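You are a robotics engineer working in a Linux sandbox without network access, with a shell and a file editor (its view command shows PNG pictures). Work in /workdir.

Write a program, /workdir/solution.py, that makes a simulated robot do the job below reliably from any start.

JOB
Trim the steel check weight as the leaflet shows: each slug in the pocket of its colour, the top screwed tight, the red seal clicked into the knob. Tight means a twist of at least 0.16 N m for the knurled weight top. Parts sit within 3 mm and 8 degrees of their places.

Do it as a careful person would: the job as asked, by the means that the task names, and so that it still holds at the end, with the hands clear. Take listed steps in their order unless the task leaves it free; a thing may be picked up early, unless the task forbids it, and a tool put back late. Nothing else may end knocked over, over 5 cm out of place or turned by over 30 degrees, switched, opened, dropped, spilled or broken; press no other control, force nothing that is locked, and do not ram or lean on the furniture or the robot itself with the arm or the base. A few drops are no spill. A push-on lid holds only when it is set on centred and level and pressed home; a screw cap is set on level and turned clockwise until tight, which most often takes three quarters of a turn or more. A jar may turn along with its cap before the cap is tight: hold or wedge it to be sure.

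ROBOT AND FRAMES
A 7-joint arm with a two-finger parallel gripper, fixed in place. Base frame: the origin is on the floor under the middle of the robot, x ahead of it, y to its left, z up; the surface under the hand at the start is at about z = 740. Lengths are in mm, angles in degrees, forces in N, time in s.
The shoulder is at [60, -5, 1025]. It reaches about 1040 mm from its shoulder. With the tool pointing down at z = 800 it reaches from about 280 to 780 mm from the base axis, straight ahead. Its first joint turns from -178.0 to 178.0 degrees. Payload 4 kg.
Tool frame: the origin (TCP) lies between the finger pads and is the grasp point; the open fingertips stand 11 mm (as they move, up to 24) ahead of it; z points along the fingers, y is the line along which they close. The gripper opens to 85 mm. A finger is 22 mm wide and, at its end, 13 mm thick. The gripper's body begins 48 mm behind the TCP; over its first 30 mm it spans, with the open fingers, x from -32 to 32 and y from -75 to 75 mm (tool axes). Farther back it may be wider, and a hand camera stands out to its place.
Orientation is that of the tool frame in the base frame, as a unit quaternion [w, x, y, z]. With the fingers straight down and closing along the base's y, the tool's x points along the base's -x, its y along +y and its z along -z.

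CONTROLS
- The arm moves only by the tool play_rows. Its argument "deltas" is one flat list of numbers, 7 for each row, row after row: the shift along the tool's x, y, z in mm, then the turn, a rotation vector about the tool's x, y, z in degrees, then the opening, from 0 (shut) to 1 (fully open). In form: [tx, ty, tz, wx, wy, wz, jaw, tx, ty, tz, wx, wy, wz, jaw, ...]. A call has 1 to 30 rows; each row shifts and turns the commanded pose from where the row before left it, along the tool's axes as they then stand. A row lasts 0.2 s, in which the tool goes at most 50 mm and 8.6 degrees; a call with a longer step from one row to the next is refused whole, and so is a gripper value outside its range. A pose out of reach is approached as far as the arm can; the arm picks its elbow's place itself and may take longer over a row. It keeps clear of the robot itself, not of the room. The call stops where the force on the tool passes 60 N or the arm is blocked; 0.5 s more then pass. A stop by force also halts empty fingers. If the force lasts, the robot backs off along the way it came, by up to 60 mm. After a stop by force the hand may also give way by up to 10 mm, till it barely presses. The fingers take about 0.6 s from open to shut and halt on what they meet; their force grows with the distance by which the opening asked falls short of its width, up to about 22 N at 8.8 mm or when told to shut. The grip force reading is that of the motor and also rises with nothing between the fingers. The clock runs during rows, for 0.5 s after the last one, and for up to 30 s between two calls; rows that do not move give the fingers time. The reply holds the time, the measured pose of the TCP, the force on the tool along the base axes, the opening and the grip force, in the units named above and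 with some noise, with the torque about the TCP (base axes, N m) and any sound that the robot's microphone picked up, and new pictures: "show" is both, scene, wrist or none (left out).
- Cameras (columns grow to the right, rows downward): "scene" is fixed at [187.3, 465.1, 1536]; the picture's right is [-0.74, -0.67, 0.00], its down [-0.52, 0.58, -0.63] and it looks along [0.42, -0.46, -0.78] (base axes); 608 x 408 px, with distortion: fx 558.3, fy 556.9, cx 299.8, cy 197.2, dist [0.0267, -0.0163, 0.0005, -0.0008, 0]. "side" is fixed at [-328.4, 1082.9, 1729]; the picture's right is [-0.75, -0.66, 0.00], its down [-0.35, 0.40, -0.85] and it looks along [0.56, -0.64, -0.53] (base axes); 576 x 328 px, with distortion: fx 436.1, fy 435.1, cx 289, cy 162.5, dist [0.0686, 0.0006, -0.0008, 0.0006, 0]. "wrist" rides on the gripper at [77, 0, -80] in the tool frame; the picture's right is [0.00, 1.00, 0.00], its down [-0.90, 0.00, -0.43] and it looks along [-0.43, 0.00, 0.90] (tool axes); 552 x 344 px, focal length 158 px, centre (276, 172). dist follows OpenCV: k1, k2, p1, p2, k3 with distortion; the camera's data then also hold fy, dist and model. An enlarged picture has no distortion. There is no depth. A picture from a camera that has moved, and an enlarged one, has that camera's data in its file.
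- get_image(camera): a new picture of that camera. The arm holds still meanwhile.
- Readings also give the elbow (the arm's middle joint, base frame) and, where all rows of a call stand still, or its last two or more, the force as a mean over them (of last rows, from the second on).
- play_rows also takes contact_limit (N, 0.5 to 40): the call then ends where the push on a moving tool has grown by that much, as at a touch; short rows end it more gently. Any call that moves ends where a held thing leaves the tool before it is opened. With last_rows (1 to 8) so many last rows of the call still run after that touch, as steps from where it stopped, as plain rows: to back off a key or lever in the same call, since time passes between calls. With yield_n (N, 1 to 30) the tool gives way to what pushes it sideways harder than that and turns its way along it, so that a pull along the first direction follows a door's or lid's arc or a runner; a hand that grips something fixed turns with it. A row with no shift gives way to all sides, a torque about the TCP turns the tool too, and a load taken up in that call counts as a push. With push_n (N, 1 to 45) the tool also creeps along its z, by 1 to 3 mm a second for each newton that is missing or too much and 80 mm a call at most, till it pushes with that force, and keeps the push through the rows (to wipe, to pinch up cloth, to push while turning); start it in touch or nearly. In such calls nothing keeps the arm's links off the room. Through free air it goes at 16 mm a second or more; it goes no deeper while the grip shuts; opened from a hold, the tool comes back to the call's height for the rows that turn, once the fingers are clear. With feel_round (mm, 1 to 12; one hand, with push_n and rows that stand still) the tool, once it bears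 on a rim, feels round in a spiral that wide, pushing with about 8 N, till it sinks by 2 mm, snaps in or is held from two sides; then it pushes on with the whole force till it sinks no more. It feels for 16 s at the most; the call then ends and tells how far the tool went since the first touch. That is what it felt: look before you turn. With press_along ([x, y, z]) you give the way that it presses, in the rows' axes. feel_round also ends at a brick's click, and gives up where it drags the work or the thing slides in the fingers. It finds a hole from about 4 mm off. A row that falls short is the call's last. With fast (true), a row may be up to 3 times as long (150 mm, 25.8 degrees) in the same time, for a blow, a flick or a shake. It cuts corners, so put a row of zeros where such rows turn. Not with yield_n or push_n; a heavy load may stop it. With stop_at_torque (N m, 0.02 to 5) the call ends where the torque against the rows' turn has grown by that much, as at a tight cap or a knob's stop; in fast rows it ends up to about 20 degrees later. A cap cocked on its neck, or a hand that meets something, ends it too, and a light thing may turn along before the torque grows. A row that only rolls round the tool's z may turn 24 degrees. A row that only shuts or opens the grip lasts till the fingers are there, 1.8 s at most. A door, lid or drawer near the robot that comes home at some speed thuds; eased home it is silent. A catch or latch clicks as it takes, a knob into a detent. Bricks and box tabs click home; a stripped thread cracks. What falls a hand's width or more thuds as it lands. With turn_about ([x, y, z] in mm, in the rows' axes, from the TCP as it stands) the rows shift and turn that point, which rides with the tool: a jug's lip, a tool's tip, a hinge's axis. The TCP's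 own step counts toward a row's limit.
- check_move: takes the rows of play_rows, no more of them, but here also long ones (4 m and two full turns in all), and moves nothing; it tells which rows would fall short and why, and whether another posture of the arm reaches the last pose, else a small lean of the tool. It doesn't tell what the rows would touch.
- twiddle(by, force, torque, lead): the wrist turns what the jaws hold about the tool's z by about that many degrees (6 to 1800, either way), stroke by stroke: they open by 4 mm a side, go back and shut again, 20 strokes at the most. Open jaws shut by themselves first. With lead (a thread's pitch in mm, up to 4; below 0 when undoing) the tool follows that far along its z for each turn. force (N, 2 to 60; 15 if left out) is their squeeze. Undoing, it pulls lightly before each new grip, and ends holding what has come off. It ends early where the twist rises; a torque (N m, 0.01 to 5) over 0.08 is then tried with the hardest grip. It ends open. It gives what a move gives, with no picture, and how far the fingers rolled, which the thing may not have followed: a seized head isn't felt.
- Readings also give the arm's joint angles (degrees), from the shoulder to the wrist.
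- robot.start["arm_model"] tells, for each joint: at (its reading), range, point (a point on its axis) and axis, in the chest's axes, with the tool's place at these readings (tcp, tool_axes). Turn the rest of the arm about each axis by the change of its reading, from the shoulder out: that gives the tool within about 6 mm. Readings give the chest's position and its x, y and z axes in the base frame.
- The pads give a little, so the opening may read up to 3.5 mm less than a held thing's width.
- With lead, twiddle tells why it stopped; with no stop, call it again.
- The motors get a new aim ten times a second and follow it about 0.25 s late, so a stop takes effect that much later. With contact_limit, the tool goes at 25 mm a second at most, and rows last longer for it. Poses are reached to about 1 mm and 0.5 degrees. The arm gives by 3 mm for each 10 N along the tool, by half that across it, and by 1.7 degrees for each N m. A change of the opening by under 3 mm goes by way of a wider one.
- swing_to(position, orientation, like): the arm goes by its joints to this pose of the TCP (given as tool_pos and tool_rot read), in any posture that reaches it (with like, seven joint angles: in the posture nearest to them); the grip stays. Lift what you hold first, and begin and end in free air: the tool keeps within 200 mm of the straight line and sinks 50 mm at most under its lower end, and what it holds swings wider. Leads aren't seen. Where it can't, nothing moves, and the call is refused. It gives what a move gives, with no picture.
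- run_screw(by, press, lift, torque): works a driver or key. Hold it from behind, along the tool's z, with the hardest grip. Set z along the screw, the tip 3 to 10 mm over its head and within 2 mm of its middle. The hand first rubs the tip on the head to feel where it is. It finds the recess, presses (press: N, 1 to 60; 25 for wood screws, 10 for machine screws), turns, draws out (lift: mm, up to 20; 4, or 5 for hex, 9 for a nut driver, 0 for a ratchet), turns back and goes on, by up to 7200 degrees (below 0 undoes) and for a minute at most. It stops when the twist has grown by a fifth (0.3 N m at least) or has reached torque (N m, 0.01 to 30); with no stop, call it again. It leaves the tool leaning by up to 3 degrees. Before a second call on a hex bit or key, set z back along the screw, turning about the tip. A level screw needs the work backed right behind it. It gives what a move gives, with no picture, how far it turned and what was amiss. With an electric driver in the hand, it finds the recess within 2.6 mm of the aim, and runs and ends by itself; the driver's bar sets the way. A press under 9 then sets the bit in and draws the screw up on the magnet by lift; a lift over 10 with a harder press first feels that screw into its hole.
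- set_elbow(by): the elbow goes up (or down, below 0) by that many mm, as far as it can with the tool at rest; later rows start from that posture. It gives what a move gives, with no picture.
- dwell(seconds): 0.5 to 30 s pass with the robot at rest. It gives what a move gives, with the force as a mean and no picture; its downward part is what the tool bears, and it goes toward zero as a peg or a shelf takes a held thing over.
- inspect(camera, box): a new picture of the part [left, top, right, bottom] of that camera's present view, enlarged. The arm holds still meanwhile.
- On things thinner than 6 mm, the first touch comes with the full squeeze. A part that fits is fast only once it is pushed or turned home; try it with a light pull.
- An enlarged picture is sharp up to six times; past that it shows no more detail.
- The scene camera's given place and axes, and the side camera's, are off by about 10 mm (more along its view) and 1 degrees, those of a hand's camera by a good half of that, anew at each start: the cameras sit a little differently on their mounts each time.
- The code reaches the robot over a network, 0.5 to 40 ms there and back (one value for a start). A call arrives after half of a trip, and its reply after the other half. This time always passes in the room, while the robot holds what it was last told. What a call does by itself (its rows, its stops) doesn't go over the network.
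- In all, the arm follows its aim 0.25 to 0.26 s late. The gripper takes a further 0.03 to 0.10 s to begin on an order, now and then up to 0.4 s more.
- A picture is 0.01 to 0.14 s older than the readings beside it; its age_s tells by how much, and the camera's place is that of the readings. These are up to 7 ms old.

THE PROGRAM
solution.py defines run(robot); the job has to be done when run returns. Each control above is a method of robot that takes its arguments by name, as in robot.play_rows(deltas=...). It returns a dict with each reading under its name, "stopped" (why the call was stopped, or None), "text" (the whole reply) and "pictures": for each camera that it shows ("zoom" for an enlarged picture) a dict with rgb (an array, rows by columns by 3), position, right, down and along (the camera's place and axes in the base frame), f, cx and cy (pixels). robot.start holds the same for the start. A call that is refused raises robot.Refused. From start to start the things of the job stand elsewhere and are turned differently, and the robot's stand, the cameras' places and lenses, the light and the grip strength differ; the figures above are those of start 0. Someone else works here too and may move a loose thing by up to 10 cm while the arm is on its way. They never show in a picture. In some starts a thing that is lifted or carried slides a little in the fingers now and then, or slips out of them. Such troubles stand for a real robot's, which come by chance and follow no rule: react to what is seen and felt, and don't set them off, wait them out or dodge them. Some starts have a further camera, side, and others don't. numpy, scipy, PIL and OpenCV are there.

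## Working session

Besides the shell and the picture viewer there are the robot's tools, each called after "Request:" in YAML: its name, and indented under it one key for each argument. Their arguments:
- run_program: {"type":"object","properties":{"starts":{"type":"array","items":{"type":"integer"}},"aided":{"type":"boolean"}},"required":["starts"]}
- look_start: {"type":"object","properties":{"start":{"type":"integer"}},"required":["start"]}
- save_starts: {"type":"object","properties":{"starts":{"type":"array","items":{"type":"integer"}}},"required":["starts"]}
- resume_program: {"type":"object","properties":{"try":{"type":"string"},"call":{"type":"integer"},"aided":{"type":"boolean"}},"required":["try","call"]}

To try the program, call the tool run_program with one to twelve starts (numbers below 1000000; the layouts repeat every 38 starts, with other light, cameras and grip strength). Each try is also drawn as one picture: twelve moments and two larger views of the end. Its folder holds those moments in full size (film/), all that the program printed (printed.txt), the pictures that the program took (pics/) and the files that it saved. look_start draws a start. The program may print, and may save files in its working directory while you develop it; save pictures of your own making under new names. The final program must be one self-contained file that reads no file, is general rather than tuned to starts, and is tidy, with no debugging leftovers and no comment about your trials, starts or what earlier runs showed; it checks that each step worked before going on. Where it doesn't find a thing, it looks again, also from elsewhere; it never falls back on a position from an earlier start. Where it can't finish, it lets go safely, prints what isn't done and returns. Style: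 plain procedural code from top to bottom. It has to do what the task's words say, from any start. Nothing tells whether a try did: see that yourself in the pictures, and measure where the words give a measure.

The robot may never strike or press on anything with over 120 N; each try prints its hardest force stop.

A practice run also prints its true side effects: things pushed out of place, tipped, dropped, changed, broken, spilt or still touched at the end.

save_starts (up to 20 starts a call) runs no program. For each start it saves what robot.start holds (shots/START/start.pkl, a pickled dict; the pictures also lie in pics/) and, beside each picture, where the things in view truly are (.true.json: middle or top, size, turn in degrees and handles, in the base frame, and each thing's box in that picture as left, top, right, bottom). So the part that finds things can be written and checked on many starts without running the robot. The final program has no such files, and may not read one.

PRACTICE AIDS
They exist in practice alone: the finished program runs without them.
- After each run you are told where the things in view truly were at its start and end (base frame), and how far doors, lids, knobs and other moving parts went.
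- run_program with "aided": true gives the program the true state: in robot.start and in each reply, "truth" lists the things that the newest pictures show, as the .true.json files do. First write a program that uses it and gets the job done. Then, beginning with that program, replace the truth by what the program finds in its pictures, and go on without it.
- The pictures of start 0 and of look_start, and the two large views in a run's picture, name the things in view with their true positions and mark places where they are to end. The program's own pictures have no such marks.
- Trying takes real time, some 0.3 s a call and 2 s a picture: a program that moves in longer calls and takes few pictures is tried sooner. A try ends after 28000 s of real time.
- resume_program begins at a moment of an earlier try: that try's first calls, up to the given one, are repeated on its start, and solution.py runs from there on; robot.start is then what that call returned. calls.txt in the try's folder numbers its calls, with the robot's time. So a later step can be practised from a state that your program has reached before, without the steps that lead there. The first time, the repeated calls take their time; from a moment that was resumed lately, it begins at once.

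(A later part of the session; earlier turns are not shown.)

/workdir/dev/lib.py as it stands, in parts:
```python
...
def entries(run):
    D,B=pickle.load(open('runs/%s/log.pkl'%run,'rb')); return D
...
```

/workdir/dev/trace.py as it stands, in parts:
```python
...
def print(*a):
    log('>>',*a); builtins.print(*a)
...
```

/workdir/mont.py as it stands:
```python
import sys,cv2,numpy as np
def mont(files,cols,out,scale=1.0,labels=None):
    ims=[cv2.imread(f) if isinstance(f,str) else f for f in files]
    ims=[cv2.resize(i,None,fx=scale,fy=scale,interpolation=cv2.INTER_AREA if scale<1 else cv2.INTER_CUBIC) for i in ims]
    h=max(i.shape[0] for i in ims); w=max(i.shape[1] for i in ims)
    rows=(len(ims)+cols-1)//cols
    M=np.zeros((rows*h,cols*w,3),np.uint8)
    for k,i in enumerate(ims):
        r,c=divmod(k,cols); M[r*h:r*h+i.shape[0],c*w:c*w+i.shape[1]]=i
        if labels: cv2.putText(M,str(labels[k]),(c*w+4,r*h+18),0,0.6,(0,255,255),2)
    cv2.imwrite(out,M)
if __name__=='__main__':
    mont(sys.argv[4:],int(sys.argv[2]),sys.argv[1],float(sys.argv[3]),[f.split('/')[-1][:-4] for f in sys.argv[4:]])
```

Request:
run_program:
  starts: [51,52,53,54,55,56,57,58,59,60,61,63]
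  aided: true

```text
start 51: the program ran to its end; ended at 498 s after 380 calls; force stops 0; side effects: none; picture: runs/032_start51/film.png
truly, at the start (base frame, mm): red tipped slug middle [493.0, 201.0, 754.0], turned 175.0 degrees; blue tipped slug middle [542.0, 209.0, 754.0], turned -20.0 degrees; green tipped slug middle [746.0, 230.0, 754.0], turned -122.0 degrees; yellow tipped slug middle [504.0, 154.0, 754.0], turned 53.0 degrees; knurled weight top middle [623.0, -50.0, 768.0], turned -163.0 degrees; red seal middle [500.0, 407.0, 748.0], turned 152.0 degrees; red plug middle [265.0, -370.0, 747.0], turned 90.0 degrees; power bank middle [825.0, -200.0, 748.0], turned -78.0 degrees; check weight body middle [635.0, 140.0, 788.0], turned -90.0 degrees
truly, at the end (base frame, mm): red tipped slug middle [647.0, 153.0, 834.0], turned 171.0 degrees; blue tipped slug middle [647.0, 127.0, 834.0], turned -22.0 degrees; green tipped slug middle [622.0, 128.0, 834.0], turned -124.0 degrees; yellow tipped slug middle [622.0, 153.0, 834.0], turned 56.0 degrees; knurled weight top middle [635.0, 140.0, 852.0], turned -154.0 degrees; red seal middle [635.0, 140.0, 883.0], turned 92.0 degrees; check weight body middle [635.0, 140.0, 788.0], turned -90.0 degrees; slug holder middle [645.0, 290.0, 747.0], turned -90.0 degrees; check weight leaflet middle [918.0, 146.0, 873.0], turned -90.0 degrees
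The top was screwed on by 3.0 turns, to 0.47 N m.
Done: the slugs are in their pockets, the top is tight and the seal has clicked in.

start 52: the program ran to its end; ended at 374 s after 293 calls; force stops 0; side effects: none; picture: runs/032_start52/film.png
truly, at the start (base frame, mm): red tipped slug middle [718.0, -7.0, 754.0], turned -178.0 degrees; blue tipped slug middle [568.0, 332.0, 754.0], turned -58.0 degrees; green tipped slug middle [645.0, -70.0, 754.0], turned -52.0 degrees; yellow tipped slug middle [668.0, 336.0, 754.0], turned 14.0 degrees; knurled weight top middle [526.0, 131.0, 768.0], turned -154.0 degrees; red seal middle [669.0, -20.0, 748.0], turned -153.0 degrees; check weight body middle [635.0, 90.0, 788.0], turned -90.0 degrees; slug holder middle [645.0, 240.0, 747.0], turned -90.0 degrees
truly, at the end (base frame, mm): red tipped slug middle [648.0, 102.0, 834.0], turned -165.0 degrees; blue tipped slug middle [648.0, 77.0, 834.0], turned -80.0 degrees; green tipped slug middle [622.0, 78.0, 834.0], turned -45.0 degrees; yellow tipped slug middle [623.0, 103.0, 834.0], turned -9.0 degrees; knurled weight top middle [635.0, 90.0, 852.0], turned -161.0 degrees; red seal middle [635.0, 90.0, 882.0], turned -114.0 degrees; check weight body middle [635.0, 90.0, 788.0], turned -90.0 degrees; check weight leaflet middle [894.0, 59.0, 873.0], turned -93.0 degrees; slug holder middle [645.0, 240.0, 747.0], turned -90.0 degrees
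The top was screwed on by 3.0 turns, to 0.31 N m.
Done: the slugs are in their pockets, the top is tight and the seal has clicked in.

start 53: the program ran to its end; ended at 405 s after 324 calls; force stops 0; side effects: none; picture: runs/032_start53/film.png
truly, at the start (base frame, mm): red tipped slug middle [255.0, -646.0, 754.0], turned -81.0 degrees; blue tipped slug middle [204.0, -360.0, 754.0], turned 95.0 degrees; green tipped slug middle [64.0, -697.0, 754.0], turned 141.0 degrees; yellow tipped slug middle [61.0, -604.0, 754.0], turned 87.0 degrees; knurled weight top middle [88.0, -501.0, 768.0], turned 17.0 degrees; red seal middle [246.0, -572.0, 748.0], turned 115.0 degrees
truly, at the end (base frame, mm): red tipped slug middle [178.0, -598.0, 834.0], turned -101.0 degrees; blue tipped slug middle [159.0, -615.0, 834.0], turned 91.0 degrees; green tipped slug middle [142.0, -597.0, 834.0], turned 148.0 degrees; yellow tipped slug middle [160.0, -580.0, 834.0], turned 162.0 degrees; knurled weight top middle [159.0, -597.0, 852.0], turned 26.0 degrees; red seal middle [160.0, -597.0, 883.0], turned 44.0 degrees; check weight body middle [159.0, -597.0, 788.0], turned -135.0 degrees; slug holder middle [272.0, -498.0, 747.0], turned -135.0 degrees; check weight leaflet middle [352.0, -795.0, 873.0], turned -133.0 degrees
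The top was screwed on by 3.0 turns, to 0.34 N m.
Done: the slugs are in their pockets, the top is tight and the seal has clicked in.

start 54: the program ran to its end; ended at 358 s after 268 calls; force stops 0; side effects: none; picture: runs/032_start54/film.png
truly, at the start (base frame, mm): red tipped slug middle [170.0, 571.0, 754.0], turned 174.0 degrees; blue tipped slug middle [286.0, 513.0, 754.0], turned -102.0 degrees; green tipped slug middle [255.0, 645.0, 754.0], turned -46.0 degrees; yellow tipped slug middle [323.0, 737.0, 754.0], turned 147.0 degrees; knurled weight top middle [433.0, 543.0, 768.0], turned -151.0 degrees; red seal middle [225.0, 531.0, 748.0], turned -91.0 degrees; check weight body middle [315.0, 583.0, 788.0], turned -45.0 degrees
truly, at the end (base frame, mm): red tipped slug middle [315.0, 602.0, 834.0], turned 166.0 degrees; blue tipped slug middle [333.0, 583.0, 834.0], turned -64.0 degrees; green tipped slug middle [315.0, 565.0, 834.0], turned -115.0 degrees; yellow tipped slug middle [297.0, 584.0, 834.0], turned 142.0 degrees; knurled weight top middle [315.0, 583.0, 852.0], turned -145.0 degrees; red seal middle [315.0, 583.0, 882.0], turned 154.0 degrees; check weight body middle [315.0, 583.0, 788.0], turned -45.0 degrees; slug holder middle [216.0, 696.0, 747.0], turned -45.0 degrees; check weight leaflet middle [511.0, 783.0, 873.0], turned -46.0 degrees
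The top was screwed on by 3.0 turns, to 0.39 N m.
Done: the slugs are in their pockets, the top is tight and the seal has clicked in.

start 55: the program ran to its end; ended at 516 s after 375 calls; force stops 0; side effects: none; picture: runs/032_start55/film.png
truly, at the start (base frame, mm): red tipped slug middle [364.0, 334.0, 754.0], turned -71.0 degrees; blue tipped slug middle [395.0, 177.0, 754.0], turned -138.0 degrees; green tipped slug middle [375.0, 556.0, 754.0], turned -21.0 degrees; yellow tipped slug middle [309.0, 478.0, 754.0], turned -66.0 degrees; knurled weight top middle [597.0, 238.0, 768.0], turned 49.0 degrees; red seal middle [504.0, 436.0, 748.0], turned -134.0 degrees; check weight body middle [456.0, 301.0, 788.0], turned -45.0 degrees; slug holder middle [357.0, 414.0, 747.0], turned -45.0 degrees; pan carrier middle [156.0, 516.0, 748.0], turned -40.0 degrees
truly, at the end (base frame, mm): red tipped slug middle [456.0, 318.0, 834.0], turned -32.0 degrees; blue tipped slug middle [474.0, 300.0, 834.0], turned -134.0 degrees; green tipped slug middle [457.0, 283.0, 834.0], turned -45.0 degrees; yellow tipped slug middle [438.0, 301.0, 834.0], turned -89.0 degrees; knurled weight top middle [456.0, 301.0, 852.0], turned 56.0 degrees; red seal middle [456.0, 301.0, 882.0], turned -174.0 degrees; check weight body middle [456.0, 301.0, 788.0], turned -45.0 degrees; slug holder middle [357.0, 414.0, 747.0], turned -45.0 degrees; check weight leaflet middle [665.0, 462.0, 873.0], turned -44.0 degrees
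The top was screwed on by 3.0 turns, to 0.31 N m.
Trying the seal again: the fingers shut to 19 mm at the seal
Done: the slugs are in their pockets, the top is tight and the seal has clicked in.

start 56: the program ran to its end; ended at 406 s after 320 calls; force stops 0; side effects: none; picture: runs/032_start56/film.png
truly, at the start (base frame, mm): red tipped slug middle [755.0, 146.0, 754.0], turned -123.0 degrees; blue tipped slug middle [741.0, 247.0, 754.0], turned -2.0 degrees; green tipped slug middle [600.0, 278.0, 754.0], turned -149.0 degrees; yellow tipped slug middle [658.0, 93.0, 754.0], turned -110.0 degrees; knurled weight top middle [573.0, -2.0, 768.0], turned -79.0 degrees; red seal middle [775.0, 286.0, 748.0], turned -157.0 degrees
truly, at the end (base frame, mm): red tipped slug middle [648.0, 203.0, 834.0], turned -120.0 degrees; blue tipped slug middle [648.0, 177.0, 834.0], turned 10.0 degrees; green tipped slug middle [622.0, 178.0, 834.0], turned 137.0 degrees; yellow tipped slug middle [623.0, 203.0, 834.0], turned -29.0 degrees; knurled weight top middle [635.0, 190.0, 852.0], turned -61.0 degrees; red seal middle [635.0, 190.0, 882.0], turned -154.0 degrees; check weight body middle [635.0, 190.0, 788.0], turned -90.0 degrees; slug holder middle [645.0, 340.0, 747.0], turned -90.0 degrees; check weight leaflet middle [920.0, 200.0, 873.0], turned -91.0 degrees
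The top was screwed on by 3.0 turns, to 0.37 N m.
Done: the slugs are in their pockets, the top is tight and the seal has clicked in.

start 57: the program ran to its end; ended at 406 s after 332 calls; force stops 0; side effects: none; picture: runs/032_start57/film.png
truly, at the start (base frame, mm): red tipped slug middle [213.0, 621.0, 754.0], turned 177.0 degrees; blue tipped slug middle [201.0, 399.0, 754.0], turned 94.0 degrees; green tipped slug middle [325.0, 574.0, 754.0], turned -179.0 degrees; yellow tipped slug middle [-48.0, 590.0, 754.0], turned -99.0 degrees; knurled weight top middle [320.0, 494.0, 768.0], turned -174.0 degrees; red seal middle [142.0, 443.0, 748.0], turned 55.0 degrees; pan carrier middle [-155.0, 475.0, 748.0], turned 5.0 degrees; slug holder middle [60.0, 545.0, 747.0], turned 0.0 degrees; round pan middle [-145.0, 640.0, 753.0], turned 90.0 degrees; balance base middle [-380.0, 515.0, 768.0], turned 0.0 degrees; check weight body middle [210.0, 535.0, 788.0], turned 0.0 degrees; display module middle [-302.0, 670.0, 751.0], turned 0.0 degrees
truly, at the end (base frame, mm): red tipped slug middle [198.0, 547.0, 834.0], turned 163.0 degrees; blue tipped slug middle [222.0, 547.0, 834.0], turned 94.0 degrees; green tipped slug middle [222.0, 523.0, 834.0], turned -157.0 degrees; yellow tipped slug middle [197.0, 522.0, 834.0], turned -130.0 degrees; knurled weight top middle [210.0, 535.0, 852.0], turned -161.0 degrees; red seal middle [210.0, 535.0, 883.0], turned 25.0 degrees; check weight body middle [210.0, 535.0, 788.0], turned 0.0 degrees; slug holder middle [60.0, 545.0, 747.0], turned 0.0 degrees; check weight leaflet middle [242.0, 805.0, 873.0], turned 6.0 degrees
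The top was screwed on by 3.0 turns, to 0.36 N m.
Done: the slugs are in their pockets, the top is tight and the seal has clicked in.

start 58: the program ran to its end; ended at 360 s after 266 calls; force stops 0; side effects: none; picture: runs/032_start58/film.png
truly, at the start (base frame, mm): red tipped slug middle [448.0, 118.0, 754.0], turned 111.0 degrees; blue tipped slug middle [433.0, 80.0, 754.0], turned -10.0 degrees; green tipped slug middle [544.0, 274.0, 754.0], turned 4.0 degrees; yellow tipped slug middle [685.0, 402.0, 754.0], turned -84.0 degrees; knurled weight top middle [636.0, 42.0, 768.0], turned -152.0 degrees; red seal middle [486.0, 441.0, 748.0], turned 67.0 degrees; check weight body middle [535.0, 190.0, 788.0], turned -90.0 degrees; slug holder middle [545.0, 340.0, 747.0], turned -90.0 degrees; check weight leaflet middle [808.0, 167.0, 873.0], turned -91.0 degrees
truly, at the end (base frame, mm): red tipped slug middle [548.0, 202.0, 834.0], turned 104.0 degrees; blue tipped slug middle [548.0, 178.0, 834.0], turned -8.0 degrees; green tipped slug middle [523.0, 177.0, 834.0], turned -50.0 degrees; yellow tipped slug middle [522.0, 203.0, 834.0], turned -64.0 degrees; knurled weight top middle [535.0, 190.0, 852.0], turned -130.0 degrees; red seal middle [535.0, 190.0, 883.0], turned 44.0 degrees; check weight body middle [535.0, 190.0, 788.0], turned -90.0 degrees; slug holder middle [545.0, 340.0, 747.0], turned -90.0 degrees; check weight leaflet middle [808.0, 167.0, 873.0], turned -91.0 degrees
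The top was screwed on by 3.0 turns, to 0.36 N m.
Done: the slugs are in their pockets, the top is tight and the seal has clicked in.

start 59: the program ran to its end; ended at 408 s after 323 calls; force stops 0; side effects: none; picture: runs/032_start59/film.png
truly, at the start (base frame, mm): red tipped slug middle [545.0, 351.0, 754.0], turned -107.0 degrees; blue tipped slug middle [631.0, 291.0, 754.0], turned -7.0 degrees; green tipped slug middle [720.0, 185.0, 754.0], turned -71.0 degrees; yellow tipped slug middle [627.0, 180.0, 754.0], turned 152.0 degrees; knurled weight top middle [638.0, -122.0, 768.0], turned 99.0 degrees; red seal middle [664.0, 39.0, 748.0], turned 11.0 degrees; check weight body middle [585.0, 90.0, 788.0], turned -90.0 degrees; slug holder middle [595.0, 240.0, 747.0], turned -90.0 degrees
truly, at the end (base frame, mm): red tipped slug middle [598.0, 103.0, 834.0], turned -126.0 degrees; blue tipped slug middle [597.0, 77.0, 834.0], turned -92.0 degrees; green tipped slug middle [572.0, 77.0, 834.0], turned -72.0 degrees; yellow tipped slug middle [573.0, 103.0, 834.0], turned 117.0 degrees; knurled weight top middle [585.0, 90.0, 852.0], turned 133.0 degrees; red seal middle [585.0, 90.0, 882.0], turned 20.0 degrees; check weight body middle [585.0, 90.0, 788.0], turned -91.0 degrees; slug holder middle [595.0, 240.0, 747.0], turned -90.0 degrees; check weight leaflet middle [865.0, 79.0, 873.0], turned -90.0 degrees
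Trying the green slug again: the fingers shut to 0 mm at the green slug
The top was screwed on by 3.0 turns, to 0.37 N m.
Done: the slugs are in their pockets, the top is tight and the seal has clicked in.

start 60: the program ran to its end; ended at 407 s after 318 calls; force stops 0; side effects: none; picture: runs/032_start60/film.png
truly, at the start (base frame, mm): red tipped slug middle [409.0, 560.0, 754.0], turned 114.0 degrees; blue tipped slug middle [169.0, 692.0, 754.0], turned -138.0 degrees; green tipped slug middle [265.0, 577.0, 754.0], turned -117.0 degrees; yellow tipped slug middle [337.0, 700.0, 754.0], turned -103.0 degrees; knurled weight top middle [346.0, 385.0, 768.0], turned 83.0 degrees; red seal middle [196.0, 727.0, 748.0], turned -153.0 degrees; check weight body middle [315.0, 513.0, 788.0], turned -45.0 degrees; slug holder middle [216.0, 626.0, 747.0], turned -45.0 degrees
truly, at the end (base frame, mm): red tipped slug middle [315.0, 531.0, 834.0], turned 118.0 degrees; blue tipped slug middle [332.0, 512.0, 834.0], turned -148.0 degrees; green tipped slug middle [315.0, 495.0, 834.0], turned -162.0 degrees; yellow tipped slug middle [297.0, 513.0, 834.0], turned -147.0 degrees; knurled weight top middle [315.0, 513.0, 852.0], turned 90.0 degrees; red seal middle [315.0, 512.0, 883.0], turned -164.0 degrees; check weight body middle [315.0, 513.0, 788.0], turned -45.0 degrees; slug holder middle [216.0, 626.0, 747.0], turned -45.0 degrees; check weight leaflet middle [504.0, 719.0, 873.0], turned -48.0 degrees
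Trying the top again: the top has left the fingers
The top was screwed on by 3.0 turns, to 0.49 N m.
Done: the slugs are in their pockets, the top is tight and the seal has clicked in.

start 61: the program ran to its end; ended at 439 s after 357 calls; force stops 0; side effects: none; picture: runs/032_start61/film.png
truly, at the start (base frame, mm): red tipped slug middle [484.0, 362.0, 754.0], turned -78.0 degrees; blue tipped slug middle [446.0, 354.0, 754.0], turned 106.0 degrees; green tipped slug middle [552.0, 51.0, 754.0], turned 177.0 degrees; yellow tipped slug middle [653.0, 106.0, 754.0], turned -12.0 degrees; knurled weight top middle [482.0, -49.0, 768.0], turned 23.0 degrees; red seal middle [621.0, 370.0, 748.0], turned -32.0 degrees; check weight body middle [535.0, 140.0, 788.0], turned -90.0 degrees; power bank middle [725.0, -200.0, 748.0], turned -78.0 degrees
truly, at the end (base frame, mm): red tipped slug middle [547.0, 152.0, 834.0], turned -106.0 degrees; blue tipped slug middle [547.0, 127.0, 834.0], turned 78.0 degrees; green tipped slug middle [522.0, 127.0, 834.0], turned -93.0 degrees; yellow tipped slug middle [522.0, 152.0, 834.0], turned 30.0 degrees; knurled weight top middle [535.0, 140.0, 852.0], turned 38.0 degrees; red seal middle [535.0, 140.0, 882.0], turned -46.0 degrees; check weight body middle [535.0, 140.0, 788.0], turned -90.0 degrees; slug holder middle [545.0, 290.0, 747.0], turned -90.0 degrees; check weight leaflet middle [806.0, 106.0, 873.0], turned -86.0 degrees
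Trying the yellow slug again: the yellow slug has left the fingers
The top was screwed on by 3.0 turns, to 0.38 N m.
Done: the slugs are in their pockets, the top is tight and the seal has clicked in.

start 63: the program ran to its end; ended at 521 s after 396 calls; force stops 0; side effects: none; picture: runs/032_start63/film.png
truly, at the start (base frame, mm): red tipped slug middle [339.0, 579.0, 754.0], turned 83.0 degrees; blue tipped slug middle [258.0, 433.0, 747.0], turned -95.0 degrees; green tipped slug middle [282.0, 396.0, 754.0], turned 9.0 degrees; yellow tipped slug middle [496.0, 478.0, 754.0], turned 27.0 degrees; knurled weight top middle [513.0, 397.0, 768.0], turned -27.0 degrees; red seal middle [118.0, 595.0, 748.0], turned 168.0 degrees; check weight body middle [360.0, 485.0, 788.0], turned 0.0 degrees
truly, at the end (base frame, mm): red tipped slug middle [347.0, 498.0, 834.0], turned 52.0 degrees; blue tipped slug middle [373.0, 498.0, 834.0], turned 28.0 degrees; green tipped slug middle [372.0, 473.0, 834.0], turned -26.0 degrees; yellow tipped slug middle [348.0, 472.0, 834.0], turned 40.0 degrees; knurled weight top middle [360.0, 485.0, 852.0], turned -15.0 degrees; red seal middle [359.0, 485.0, 883.0], turned 137.0 degrees; check weight body middle [360.0, 485.0, 788.0], turned 0.0 degrees; slug holder middle [212.0, 484.0, 747.0], turned -9.0 degrees; check weight leaflet middle [391.0, 757.0, 873.0], turned -4.0 degrees
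Trying the green slug again: the fingers shut to 0 mm at the green slug
The top was screwed on by 3.0 turns, to 0.35 N m.
Done: the slugs are in their pockets, the top is tight and the seal has clicked in.
```

```bash
cd /workdir && cat v/regress.txt; head -90 runs/032_start63/log.txt | cut -c1-170
```

```text
runs/031_start39 275 seal [450.0, -54.0, 747.0] 55 -> (array([449.24, -56.71, 748.17]), 0, np.float64(0.91))
runs/031_start48 210 yellow [505.0, 267.0, 769.0] 0 -> (array([492.75, 259.25, 753.88]), 0, np.float64(0.73))
runs/031_start48 213 yellow [505.0, 267.0, 769.0] 0 -> (array([504.48, 268.77, 753.88]), 0, np.float64(0.85))
runs/031_start48 216 yellow [505.0, 267.0, 769.0] 0 -> (array([497.62, 263.54, 753.88]), 0, np.float64(0.87))
runs/031_start48 219 yellow [505.0, 267.0, 769.0] 0 -> (array([497.66, 263.29, 753.88]), 0, np.float64(0.87))
runs/031_start48 222 yellow [505.0, 267.0, 769.0] 0 -> (array([497.58, 263.3 , 753.88]), 0, np.float64(0.87))
runs/031_start49 362 seal [616.0, 135.0, 748.0] 91 -> (array([614.07, 132.86, 748.19]), 56, np.float64(0.75))
runs/031_start49 365 seal [616.0, 135.0, 748.0] 91 -> (array([616.27, 129.9 , 748.62]), 0, np.float64(0.72))
('blue', False) 36 bad 0 median 0.69
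('blue', True) 15 bad 0 median 0.84
('green', False) 30 bad 0 median 0.75
('green', True) 6 bad 0 median 0.69
('red', False) 30 bad 0 median 0.54
('red', True) 17 bad 0 median 0.69
('seal', False) 42 bad 0 median 0.80
('seal', True) 19 bad 3 median 0.99
('top', False) 31 bad 0 median 0.92
('yellow', False) 31 bad 5 median 0.78
[ 39.0 c32] calib [0.94, 2.11, -0.18, 0.56, -0.38, 0.03] [359.3 485.2 836.2] [0.9800000190734863, 0.9700000286102295, 1.059999942779541]
[ 42.0 c40] leaflets [array([388.1, 789.9, 830.2]), array([-103.8,  836.5,  830.2])] green 0.097
[ 42.0 c40]   see yellow mid [495.5 478.7 754.2] ax [0.0, 0.0, 1.0] q 0.95 n1 err [-0.5  0.7  0.2] tilt 0
[ 42.0 c40]   see top mid [510.8 397.9 768.2] ax [0.0, 0.0, 1.0] q 0.93 n1 err [-2.2  0.9  0.2] tilt 0
[ 42.0 c40]   see red mid [338.1 580.2 754.2] ax [0.0, 0.0, 1.0] q 0.86 n1 err [-0.9  1.2  0.2] tilt 0
[ 42.0 c40]   see seal mid [117.9 595.3 748.7] ax [0.0, 0.0, 1.0] q 0.83 n1 err [-0.1  0.3  0.7] tilt 0
[ 42.0 c40]   see green mid [280.9 396.8 754.2] ax [0.0, 0.0, 1.0] q 0.82 n1 err [-1.1  0.8  0.2] tilt 0
[ 42.0 c40]   see blue mid [256.6 433.9 746.7] ax [1.0, -0.09, 0.0] q 0.61 n1 err [-1.4  0.9 -0.3] tilt 90
[ 48.5 c43]   see red mid [338.1 579.2 754.2] ax [0.0, 0.0, 1.0] q 0.95 n2 err [-0.9  0.2  0.2] tilt 0
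[ 49.9 c45]   see red mid [338.3 579.3 754.2] ax [0.0, 0.0, 1.0] q 0.95 n2 err [-0.7  0.3  0.2] tilt 0
[ 54.5 c48]   feel False [ 0.1  0.6 -0.2]
[ 57.2 c50] picked red [338.3 580.  818.4  90.    0. ] held [-0.6 -0.  43. ] w 18.9 cpu 3.5
[ 57.2 c50]   approach [60.1  0.  16. ]
[ 62.2 c53]   hold [-0.6 -0.  43. ] 0.0 red mid [311.6 436.9 876.8] ax [-0.0, 0.0, 1.0] q 0.00 n0 err [ 0.6 -0.1 -0.2] tilt 0
[ 62.2 c54]   mouth [0.0, 0.01, 0.0]
[ 62.2 c54]   approach [60.1  0.  16. ]
[ 68.4 c58]   feel False [0.  0.4 0. ] foot [  0.1   0.3 -16. ]
[ 73.6 c63]   proud red -1.5
[ 77.5 c66]   see green mid [281.4 396.7 754.2] ax [0.0, 0.0, 1.0] q 1.01 n2 err [-0.6  0.7  0.2] tilt 0
[ 82.0 c69]   see green mid [281.3 396.6 754.2] ax [0.0, 0.0, 1.0] q 1.01 n3 err [-0.7  0.6  0.2] tilt 0
[ 82.0 c69]   see blue mid [256.9 433.5 746.7] ax [-1.0, 0.1, 0.0] q 0.84 n2 err [-1.1  0.5 -0.3] tilt 90
[ 83.3 c71]   see green mid [281.4 396.6 754.2] ax [0.0, 0.0, 1.0] q 1.01 n3 err [-0.6  0.6  0.2] tilt 0
[ 83.3 c71]   see blue mid [257.1 433.5 746.7] ax [1.0, -0.1, 0.0] q 0.84 n2 err [-0.9  0.5 -0.3] tilt 90
[ 88.1 c74]   feel False [ 0.2  0.4 -0.2]
[ 92.7 c77] >> Trying the green slug again: the fingers shut to 0 mm at the green slug
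[ 95.4 c80]   proud green None
[ 98.3 c88]   see yellow mid [495.4 478.7 754.2] ax [0.0, 0.0, 1.0] q 0.95 n1 err [-0.6  0.7  0.2] tilt 0
[ 98.3 c88]   see top mid [510.9 397.8 768.2] ax [0.0, 0.0, 1.0] q 0.93 n1 err [-2.1  0.8  0.2] tilt 0
[ 98.3 c88]   see seal mid [117.9 595.2 748.7] ax [0.0, 0.0, 1.0] q 0.84 n1 err [-0.1  0.2  0.7] tilt 0
[ 98.3 c88]   see blue mid [256.6 434.5 746.7] ax [1.0, -0.08, 0.0] q 0.63 n2 err [-1.4  1.5 -0.3] tilt 90
[ 98.3 c88]   see green mid [190.5 476.5 748.2] ax [0.11, 0.99, 0.0] q 0.37 n1 err [-37.5 126.5  -5.8] tilt 0
[102.9 c96]   see yellow mid [495.4 478.8 754.2] ax [0.0, 0.0, 1.0] q 0.93 n2 err [-0.6  0.8  0.2] tilt 0
[102.9 c96]   see top mid [510.7 398.3 768.2] ax [0.0, 0.0, 1.0] q 0.91 n2 err [-2.3  1.3  0.2] tilt 0
[102.9 c96]   see seal mid [117.6 596.1 748.7] ax [0.0, 0.0, 1.0] q 0.78 n2 err [-0.4  1.1  0.7] tilt 0
[102.9 c96]   see blue mid [257.9 433.8 746.7] ax [1.0, -0.08, 0.0] q 0.43 n3 err [-0.1  0.8 -0.3] tilt 90
[102.9 c96]   see green mid [227.8 350.9 754.2] ax [0.0, 0.0, 1.0] q 0.66 n1 err [-0.2  0.9  0.2] tilt 0
[108.1 c99]   see green mid [228.1 350.2 754.2] ax [0.0, 0.0, 1.0] q 1.06 n2 err [0.1 0.2 0.2] tilt 0
[112.2 c102]   see green mid [227.9 350.3 754.2] ax [0.0, 0.0, 1.0] q 0.94 n3 err [-0.1  0.3  0.2] tilt 0
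[113.5 c104]   see green mid [227.7 350.1 754.2] ax [0.0, 0.0, 1.0] q 0.94 n3 err [-0.3  0.1  0.2] tilt 0
[117.8 c107]   feel False [ 1.1 -0.4  0.2]
[120.4 c109] picked green [228.6 350.2 818.4  90.    0. ] held [-0.1 -0.  43.7] w 15.7 cpu 4.0
[120.4 c109]   approach [56.6  0.  16. ]
[124.7 c112]   hold [-0.8 -0.  42.5] 1.8 green mid [332.9 414.6 879.7] ax [0.02, 0.02, 1.0] q 0.00 n0 err [-0.1  0.6  1.7] tilt 1
[124.7 c113]   mouth [0.1, -0.06, 0.0]
[124.7 c113]   approach [56.6  1.8 16. ]
[130.2 c116]   feel False [0.2 0.5 1.3] foot [  0.5   0.5 -14.7]
[135.2 c121]   proud green -1.5
[138.7 c124]   see blue mid [257.3 433.7 746.7] ax [-1.0, 0.08, 0.0] q 0.51 n4 err [-0.7  0.7 -0.3] tilt 90
[145.9 c127]   see blue mid [257.  433.6 746.7] ax [1.0, -0.09, 0.0] q 0.86 n5 err [-1.   0.6 -0.3] tilt 90
[145.9 c127]   see yellow mid [225.  436.4 760.7] ax [-0.04, 1.0, 0.0] q 0.39 n1 err [-271.   -41.6    6.7] tilt 0
[147.8 c129]   see blue mid [256.9 433.  746.7] ax [1.0, -0.07, 0.0] q 0.85 n5 err [-1.1  0.  -0.3] tilt 90
[152.5 c132]   feel False [ 0.8 -0.6  0. ]
[155.2 c134] picked blue [264.7 432.3 801.2  -4.    0. ] held [ 6.1  0.  19.8] w 13.4 cpu 2.8
[155.2 c134]   approach None
[167.0 c137]    stop: row 15: the force on the tool changed b None [116.3, 509.9, 766.4] [0.6, 0.5, 0.4] [0.01, -0.03, -0.04]
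[170.6 c137]   feel True [-0.1 -0.5  8. ] foot [-249.8   14.7  -89.5]
[173.7 c139] set down [116.3 509.9 811.4  24.4   0.2] cpu 8.0
[181.1 c142]   see blue mid [109.5 507.4 746.7] ax [0.92, 0.39, 0.0] q 0.89 n1 err [-0.5  0.4 -0.3] tilt 90
[187.3 c145]   see blue mid [109.2 507.  746.7] ax [0.92, 0.4, 0.0] q 0.81 n2 err [-0.8  0.  -0.3] tilt 90
[191.9 c148]   see blue mid [109.7 507.  746.7] ax [0.91, 0.41, 0.0] q 0.96 n3 err [-0.3 -0.  -0.3] tilt 90
[198.2 c151]   see blue mid [109.8 507.2 746.7] ax [0.92, 0.39, 0.0] q 0.91 n3 err [-0.2  0.2 -0.3] tilt 90
[199.4 c153]   see blue mid [109.5 507.3 746.7] ax [-0.92, -0.39, 0.0] q 0.90 n3 err [-0.5  0.3 -0.3] tilt 90
[203.0 c155]   feel False [ 0.5  0.4 -0.2]
[205.7 c157] picked blue [ 89.1 499.1 800.8  23.2  50. ] held [ 7.9  0.  39.4] w 13.3 cpu 1.6
[205.7 c157]   approach None
[212.0 c160]    stop: row 15: the force on the tool changed b None [111.7, 470.1, 775.9] [0.5, -0.5, 0.4] [-0.01, 0.0, -0.01]
[215.6 c160]   feel True [ 0.3 -0.2  8.4] foot [-262.2  -46.8  -95.5]
[218.7 c162] set down [114.5 498.3 810.7  83.7 -40. ] cpu 0.5
[222.7 c165]   see blue mid [110.  451.2 754.2] ax [0.0, 0.0, 1.0] q 0.95 n1 err [-0.   0.2  0.2] tilt 180
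[224.0 c167]   see blue mid [110.  451.1 754.2] ax [0.0, 0.0, 1.0] q 0.94 n1 err [-0.   0.1  0.2] tilt 180
[228.5 c170]   feel False [-0.3  0.8  0.1]
[231.2 c172] picked blue [109.9 452.  817.7  90.    0. ] held [-0.9 -0.  43.2] w 13.1 cpu 0.9
[231.2 c172]   approach [57.9  0.2  6. ]
[235.8 c175]   hold [-0.9 -0.  43.2] 0.2 blue mid [334.7 439.5 878.6] ax [-0.0, 0.0, 1.0] q 0.00 n0 err [-0.3 -0.5  0.6] tilt 179
[235.8 c176]   mouth [-0.05, -0.2, 0.0]
[235.8 c176]   approach [57.9  0.2  6. ]
[242.0 c181]   feel False [-0.2 -0.2  0.4] foot [-0.2 -0.  -5.6]
[246.9 c186]   proud blue -1.5
[249.8 c189]   see yellow mid [495.5 478.  754.2] ax [0.0, 0.0, 1.0] q 0.91 n3 err [-0.5 -0.   0.2] tilt 0
[251.1 c191]   see yellow mid [495.5 478.2 754.2] ax [0.0, 0.0, 1.0] q 0.91 n3 err [-0.5  0.2  0.2] tilt 0
[255.7 c194]   feel False [-0.5 -0.8 -0.8]
[258.4 c196] picked yellow [495.6 477.  817.2  45.    0. ] held [ 0.7  0.  42.2] w 11.0 cpu 0.8
[258.4 c196]   approach [58.8  0.3  5. ]
[263.3 c199]   hold [ 0.7  0.  42.2] 0.3 yellow mid [311.2 412.4 879.1] ax [-0.0, -0.0, 1.0] q 0.00 n0 err [0.2 0.4 0.1] tilt 1
[263.3 c200]   mouth [-0.11, -0.17, 0.0]
[263.3 c200]   approach [58.8  0.3  5. ]
[269.4 c205]   feel False [ 0.9 -0.4 -0. ] foot [ 0.8 -0.4 -5. ]
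[274.1 c210]   proud yellow -1.0
[277.4 c213]   see top mid [513.5 397.2 768.2] ax [0.0, 0.0, 1.0] q 0.83 n3 err [0.5 0.2 0.2] tilt 0
[278.6 c215]   see top mid [513.2 397.1 768.2] ax [0.0, 0.0, 1.0] q 0.83 n3 err [0.2 0.1 0.2] tilt 0
```

```bash
cd /workdir && grep -A60 "The top was" runs/032_start55/log.txt | cut -c1-170; grep -B8 -A3 "shut to 0" runs/032_start59/log.txt runs/031_start40/log.txt | cut -c1-200
```

```text
[330.5 c253] >> The top was screwed on by 3.0 turns, to 0.31 N m.
[339.9 c264]   see seal mid [437.8 389.9 748.5] ax [-0.66, -0.51, 0.56] q 0.80 n1 err [0.8 0.9 1.5] tilt 55
[345.8 c267]   see seal mid [438.6 389.9 748.5] ax [-0.68, -0.48, 0.56] q 0.78 n2 err [1.6 0.9 1.5] tilt 55
[350.4 c270]   see seal mid [438.  386.  748.9] ax [0.0, 0.0, -1.0] q 0.72 n3 err [ 1.  -3.   1.9] tilt 55
[354.5 c273]   see seal mid [434.7 391.5 748.9] ax [0.0, 0.0, 1.0] q 0.58 n4 err [-2.3  2.5  1.9] tilt 55
[359.1 c276]   see seal mid [438.  390.1 748.4] ax [-0.65, -0.76, 0.0] q 0.63 n5 err [1.  1.1 1.4] tilt 55
[363.4 c279]   see seal mid [435.8 387.6 748.9] ax [0.0, 0.0, -1.0] q 0.54 n5 err [-1.2 -1.4  1.9] tilt 55
[368.9 c282]   see seal mid [438.8 385.  748.9] ax [0.0, 0.0, -1.0] q 0.65 n5 err [ 1.8 -4.   1.9] tilt 55
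[372.4 c284]   feel False [-0.  -0.7 -1.2]
[377.0 c287] >> Trying the seal again: the fingers shut to 19 mm at the seal
[377.0 c288]    joints set_elbow [57.7, 58.0, -9.5, 66.3, 33.3, 77.0, 42.5] [424.1 410.3 807.1 120.  -30. ]
[383.9 c291]   proud seal None
[386.6 c299]   see seal mid [437.8 389.2 748.5] ax [-0.67, -0.49, 0.56] q 0.80 n1 err [0.8 0.2 1.5] tilt 55
[391.8 c302]   see seal mid [438.5 389.8 748.5] ax [-0.67, -0.49, 0.56] q 0.80 n2 err [1.5 0.8 1.5] tilt 55
[396.5 c305]   see seal mid [438.  385.6 748.9] ax [0.0, 0.0, -1.0] q 0.72 n3 err [ 1.  -3.4  1.9] tilt 55
[401.1 c308]   see seal mid [436.8 389.8 748.5] ax [-0.72, -0.42, 0.56] q 0.89 n4 err [-0.2  0.8  1.5] tilt 55
[408.2 c311]   see seal mid [438.7 390.  748.5] ax [-0.67, -0.49, 0.56] q 0.80 n4 err [1.7 1.  1.5] tilt 55
[412.4 c314]   see seal mid [438.6 389.6 748.5] ax [-0.67, -0.49, 0.56] q 0.80 n4 err [1.6 0.6 1.5] tilt 55
[417.0 c317]   feel False [ 0.2 -0.5  0.7]
[419.7 c319] picked seal [442.1 393.8 803.4  51.3 -20. ] held [ 9.9  0.  23.5] w 15.9 cpu 4.1
[419.7 c319]   approach None
[431.4 c322]    stop: row 16: the force on the tool changed b None [569.8, 211.6, 767.1] [-0.3, -0.1, 1.3] [0.01, 0.0, -0.03]
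[435.1 c322]   feel True [0.1 0.3 6.6] foot [ 115.1  -73.2 -133.3]
[437.9 c324] set down [568.1 199.5 810.5  83.2  15.5] cpu 1.8
[443.1 c327]   see seal mid [571.8 217.  748.4] ax [-0.13, -0.99, 0.0] q 0.90 n1 err [-0.2 -0.   0.4] tilt 91
[448.6 c330]   see seal mid [572.7 217.5 748.4] ax [-0.15, -0.99, 0.0] q 0.84 n2 err [0.7 0.5 0.4] tilt 91
[453.6 c333]   see seal mid [572.1 217.9 748.4] ax [-0.14, -0.99, 0.0] q 0.89 n3 err [0.1 0.9 0.4] tilt 91
[460.0 c336]   see seal mid [571.7 217.  748.4] ax [-0.14, -0.99, 0.0] q 0.90 n3 err [-0.3  0.   0.4] tilt 91
[461.2 c338]   see seal mid [571.8 217.  748.4] ax [-0.13, -0.99, 0.0] q 0.90 n3 err [-0.2 -0.   0.4] tilt 91
[464.4 c340]   feel False [ 0.5  1.4 -1.2]
[467.1 c342] picked seal [569.6 199.3 798.   82.4  60. ] held [ 0.6  0.  29.6] w 15.5 cpu 1.1
[467.1 c342]   approach None
[474.4 c345]    stop: row 17: the force on the tool changed b None [592.3, 191.6, 766.6] [-0.2, -0.2, 0.2] [0.02, 0.03, -0.02]
[478.2 c345]   feel True [-0.2 -0.6  8.1] foot [ 121.8 -106.7 -139.8]
[481.1 c347] set down [614.5 188.  805.2  -9.2 -29.7] cpu 0.6
[485.0 c350]   see seal mid [579.  193.7 748.9] ax [0.0, 0.0, 1.0] q 0.88 n1 err [ 1.  -0.3  0.9] tilt 0
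[486.3 c352]   see seal mid [578.6 193.8 748.9] ax [0.0, 0.0, 1.0] q 0.89 n1 err [ 0.6 -0.2  0.9] tilt 0
[490.8 c355]   feel False [-0.2 -0.2  0.1]
[493.5 c357] picked seal [578.5 193.9 809.1  15.    0. ] held [ 0.3  0.  33.1] w 15.6 cpu 0.8
[493.5 c357]   approach [37.2  0.   7. ]
[498.1 c360]   hold [ 0.3  0.  33.1] 0.0 seal mid [402.1 257.5 916.7] ax [0.0, -0.0, 1.0] q 0.00 n0 err [ 0.1  0.5 -0.3] tilt 0
[498.1 c361]   mouth [-0.07, -0.07, 0.0]
[498.1 c361]   approach [37.2  0.   7. ]
[502.6 c364]   feel False [0.2 0.5 1.4] foot [ 0.   0.5 -5.6]
[507.6 c369]   proud seal 0.0
[510.4 c373]    stop: row 8: the force on the tool changed by snap [456.9, 300.9, 914.0] [-1.5, -0.3, 0.4] [-0.01, 0.02, -0.03]
[512.6 c373]   feel True [ 0.4  0.4 12.8]
[514.0 c374]   press 18 -0.4 snap
[514.0 c374] >> Done: the slugs are in their pockets, the top is tight and the seal has clicked in.
[515.7 c375] end
runs/032_start59/log.txt-[ 61.3 c52]   hold [ 0.   0.  43.7] -0.1 red mid [529.8  89.3 875.7] ax [0.0, -0.0, 1.0] q 0.00 n0 err [-0.2  0.3 -0.3] tilt 0
runs/032_start59/log.txt-[ 61.3 c53]   mouth [0.14, 0.08, 0.0]
runs/032_start59/log.txt-[ 61.3 c53]   approach [10.8 -0.1 16. ]
runs/032_start59/log.txt-[ 71.1 c61]   feel False [-0.3 -0.4  0.7] foot [ -0.1  -0.3 -15.3]
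runs/032_start59/log.txt-[ 76.0 c66]   proud red -2.0
runs/032_start59/log.txt-[ 79.2 c69]   see green mid [720.5 186.  754.2] ax [0.0, 0.0, 1.0] q 1.06 n2 err [0.5 1.  0.2] tilt 0
runs/032_start59/log.txt-[ 80.5 c71]   see green mid [720.5 186.  754.2] ax [0.0, 0.0, 1.0] q 1.05 n2 err [0.5 1.  0.2] tilt 0
runs/032_start59/log.txt-[ 85.8 c75]   feel False [ 0.4 -1.4  0.2]
runs/032_start59/log.txt:[ 90.4 c78] >> Trying the green slug again: the fingers shut to 0 mm at the green slug
runs/032_start59/log.txt-[ 93.9 c81]   proud green None
runs/032_start59/log.txt-[ 96.6 c89]   see green mid [731.1 265.8 754.2] ax [0.0, 0.0, 1.0] q 1.00 n1 err [1.1 0.8 0.2] tilt 0
runs/032_start59/log.txt-[ 96.6 c89]   see top mid [ 638.3 -120.1  768.2] ax [0.0, 0.0, 1.0] q 0.93 n1 err [0.3 1.9 0.2] tilt 0
--
runs/031_start40/log.txt-[ 60.4 c52]   hold [ 0.4 -0.  43. ] -0.2 red mid [631.4 181.7 878.7] ax [-0.0, 0.0, 1.0] q 0.00 n0 err [-0.6 -0.3  0.7] tilt 0
runs/031_start40/log.txt-[ 60.4 c53]   mouth [0.15, -0.3, 0.0]
runs/031_start40/log.txt-[ 60.4 c53]   approach [17.6 -0.2 16. ]
runs/031_start40/log.txt-[ 65.5 c56]   feel False [ 0.2 -0.2  0.2] foot [  0.3  -0.6 -15.8]
runs/031_start40/log.txt-[ 70.6 c61]   proud red -0.5
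runs/031_start40/log.txt-[ 73.7 c64]   see green mid [546.4 301.2 754.7] ax [0.0, 0.0, 1.0] q 1.01 n2 err [-0.6  0.2  0.7] tilt 0
runs/031_start40/log.txt-[ 74.9 c66]   see green mid [546.2 301.3 754.7] ax [0.0, 0.0, 1.0] q 1.01 n2 err [-0.8  0.3  0.7] tilt 0
runs/031_start40/log.txt-[ 78.5 c68]   feel False [-0.1 -0.5  0.2]
runs/031_start40/log.txt:[ 83.0 c71] >> Trying the green slug again: the fingers shut to 0 mm at the green slug
runs/031_start40/log.txt-[ 85.9 c74]   proud green None
runs/031_start40/log.txt-[ 88.6 c82]   see top mid [735.7 -19.5 768.7] ax [0.0, 0.0, 1.0] q 0.95 n1 err [-0.3  1.5  0.7] tilt 0
runs/031_start40/log.txt-[ 88.6 c82]   see green mid [567.4 398.7 754.7] ax [0.0, 0.0, 1.0] q 0.92 n1 err [0.4 1.7 0.7] tilt 0
```

```bash
cd /workdir && cat > t.py <<'E'
exec(open('dev/lib.py').read())
last=None
for d in entries('032_start63'):
    t=d['truth'].get('slug holder')
    if t and (t['centre'],t['yaw'])!=last: last=(t['centre'],t['yaw']); print(d['calls'],last)
E
python3 t.py; grep -A45 "yellow slug has left" runs/031_start48/log.txt | cut -c1-170
```

```text
40 ([212.0, 484.0, 747.0], -9.0)
[257.5 c194] >> Trying the yellow slug again: the yellow slug has left the fingers
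[258.9 c196]    joints set_elbow [33.7, 31.7, 18.4, 94.4, -11.8, 55.4, 9.9] [504.7 175.  895.6  20.9   0.5]
[262.1 c199]   proud yellow None
[265.1 c207]   see top mid [514.5 -32.5 767.9] ax [0.0, 0.0, 1.0] q 0.93 n1 err [ 0.5  1.5 -0.1] tilt 0
[265.1 c207]   see yellow mid [504.2 273.6 753.9] ax [0.0, 0.0, 1.0] q 0.63 n1 err [ -0.8   6.6 -15.1] tilt 0
[265.1 c207]   see seal mid [459.3 235.2 748.4] ax [0.0, 0.0, 1.0] q 0.79 n3 err [0.3 1.2 0.4] tilt 0
[269.8 c210]   see yellow mid [492.8 259.3 753.9] ax [0.0, 0.0, 1.0] q 0.73 n1 err [-12.2  -7.7 -15.1] tilt 0
[273.9 c213]   see yellow mid [504.6 267.5 768.9] ax [0.0, 0.0, 1.0] q 0.74 n3 err [-0.4  0.5 -0.1] tilt 0
[273.9 c213]   see seal mid [459.3 234.8 748.4] ax [0.0, 0.0, 1.0] q 0.84 n4 err [0.3 0.8 0.4] tilt 0
[277.8 c216]   see seal mid [459.4 234.8 748.4] ax [0.0, 0.0, 1.0] q 0.82 n5 err [0.4 0.8 0.4] tilt 0
[277.8 c216]   see yellow mid [497.6 263.5 753.9] ax [0.0, 0.0, 1.0] q 0.87 n4 err [ -7.4  -3.5 -15.1] tilt 0
[282.8 c219]   see yellow mid [504.7 267.2 768.9] ax [0.0, 0.0, 1.0] q 0.75 n4 err [-0.3  0.2 -0.1] tilt 0
[282.8 c219]   see seal mid [459.4 234.6 748.4] ax [0.0, 0.0, 1.0] q 0.78 n5 err [0.4 0.6 0.4] tilt 0
[286.1 c222]   see seal mid [459.4 234.6 748.4] ax [0.0, 0.0, 1.0] q 0.82 n5 err [0.4 0.6 0.4] tilt 0
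[286.1 c222]   see yellow mid [504.5 267.2 768.9] ax [0.0, 0.0, 1.0] q 0.75 n4 err [-0.5  0.2 -0.1] tilt 0
[289.7 c224]   feel False [ 0.2 -0.1  0. ]
[292.4 c226] picked yellow [504.5 267.2 833.   30.    0. ] held [-0.2  0.  43.1] w 10.9 cpu 7.7
[292.4 c226]   approach [16.6  0.1  6. ]
[295.8 c229]   hold [-0.2  0.  43.1] 0.1 yellow mid [506.5 133.5 877.6] ax [0.0, -0.01, 1.0] q 0.00 n0 err [-0.5 -0.5 -0.4] tilt 1
[295.8 c230]   mouth [-0.19, -0.03, 0.0]
[295.8 c230]   approach [16.6  0.1  6. ]
[300.1 c233]   feel False [0.3 0.1 0.7] foot [ 0.1  0.2 -5.3]
[304.8 c238]   proud yellow -0.5
[308.2 c241]   see top mid [514.5 -33.8 767.9] ax [0.0, 0.0, 1.0] q 0.90 n2 err [ 0.5  0.2 -0.1] tilt 0
[309.4 c243]   see top mid [514.8 -34.  767.9] ax [0.0, 0.0, 1.0] q 0.90 n2 err [ 0.8  0.  -0.1] tilt 0
[313.2 c245]   feel False [-0.1  0.8 -1. ]
[315.8 c247] picked top [514.8 -33.2 840.2   0.    0. ] held [-0.4  0.  65.4] w 36.2 cpu 0.7
[315.8 c247]   approach [15.   0.1  7. ]
[319.7 c250]   hold [-0.4  0.  64.2] 0.1 top mid [516.6 121.4 894.5] ax [-0.0, 0.0, 1.0] q 0.00 n0 err [0.6 0.4 1.5] tilt 0
[319.7 c250]   mouth [0.0, 0.0, 0.0]
[319.7 c250]   approach [15.   0.1  7. ]
[324.2 c253]   feel False [ 0.9 -0.3  4. ] foot [ 1.1 -0.3 -6. ]
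[330.0 c258]   proud top 5.070288196101912
[338.5 c262]   feel False [-0.6 -0.2  0.5]
[397.0 c284]    stop: row 23: the torque grew by the amount a None [585.2, 139.7, 889.3] [-1.5, 0.4, -0.4] [-0.01, -0.05, -0.22]
[491.6 c376]   twist 0.330 [19, 23, 23, 21, 24, 22, 25, 27, 28, 27, 24, 27, 26, 27, 24, 28, 27, 27, 24, 27, 31, 33]
[500.3 c383]    stop: row 6: the force on the tool changed by None [583.9, 140.0, 904.2] [0.6, -0.4, 1.0] [0.0, 0.03, 0.02]
[501.9 c383]   feel True [-0.9 -0.4  7.9]
[503.3 c384]   press 4 0.3 
[503.3 c384] >> The top was screwed on by 3.0 turns, to 0.33 N m.
[508.3 c387]   see seal mid [459.3 234.8 748.4] ax [0.0, 0.0, 1.0] q 0.90 n5 err [0.3 0.8 0.4] tilt 0
[509.8 c389]   see seal mid [459.6 234.8 748.4] ax [0.0, 0.0, 1.0] q 0.90 n5 err [0.6 0.8 0.4] tilt 0
[513.4 c391]   feel False [-0.   0.3 -1.4]
[516.1 c393] picked seal [459.6 234.7 807.1  45.    0. ] held [-0.3 -0.  31.7] w 16.0 cpu 1.0
[516.1 c393]   approach [15.   0.1  6.5]
[520.1 c396]   hold [-0.3 -0.  30. ] 0.1 seal mid [517.4 122.3 918.8] ax [-0.0, -0.0, 1.0] q 0.00 n0 err [0.4 0.3 1.8] tilt 1
```

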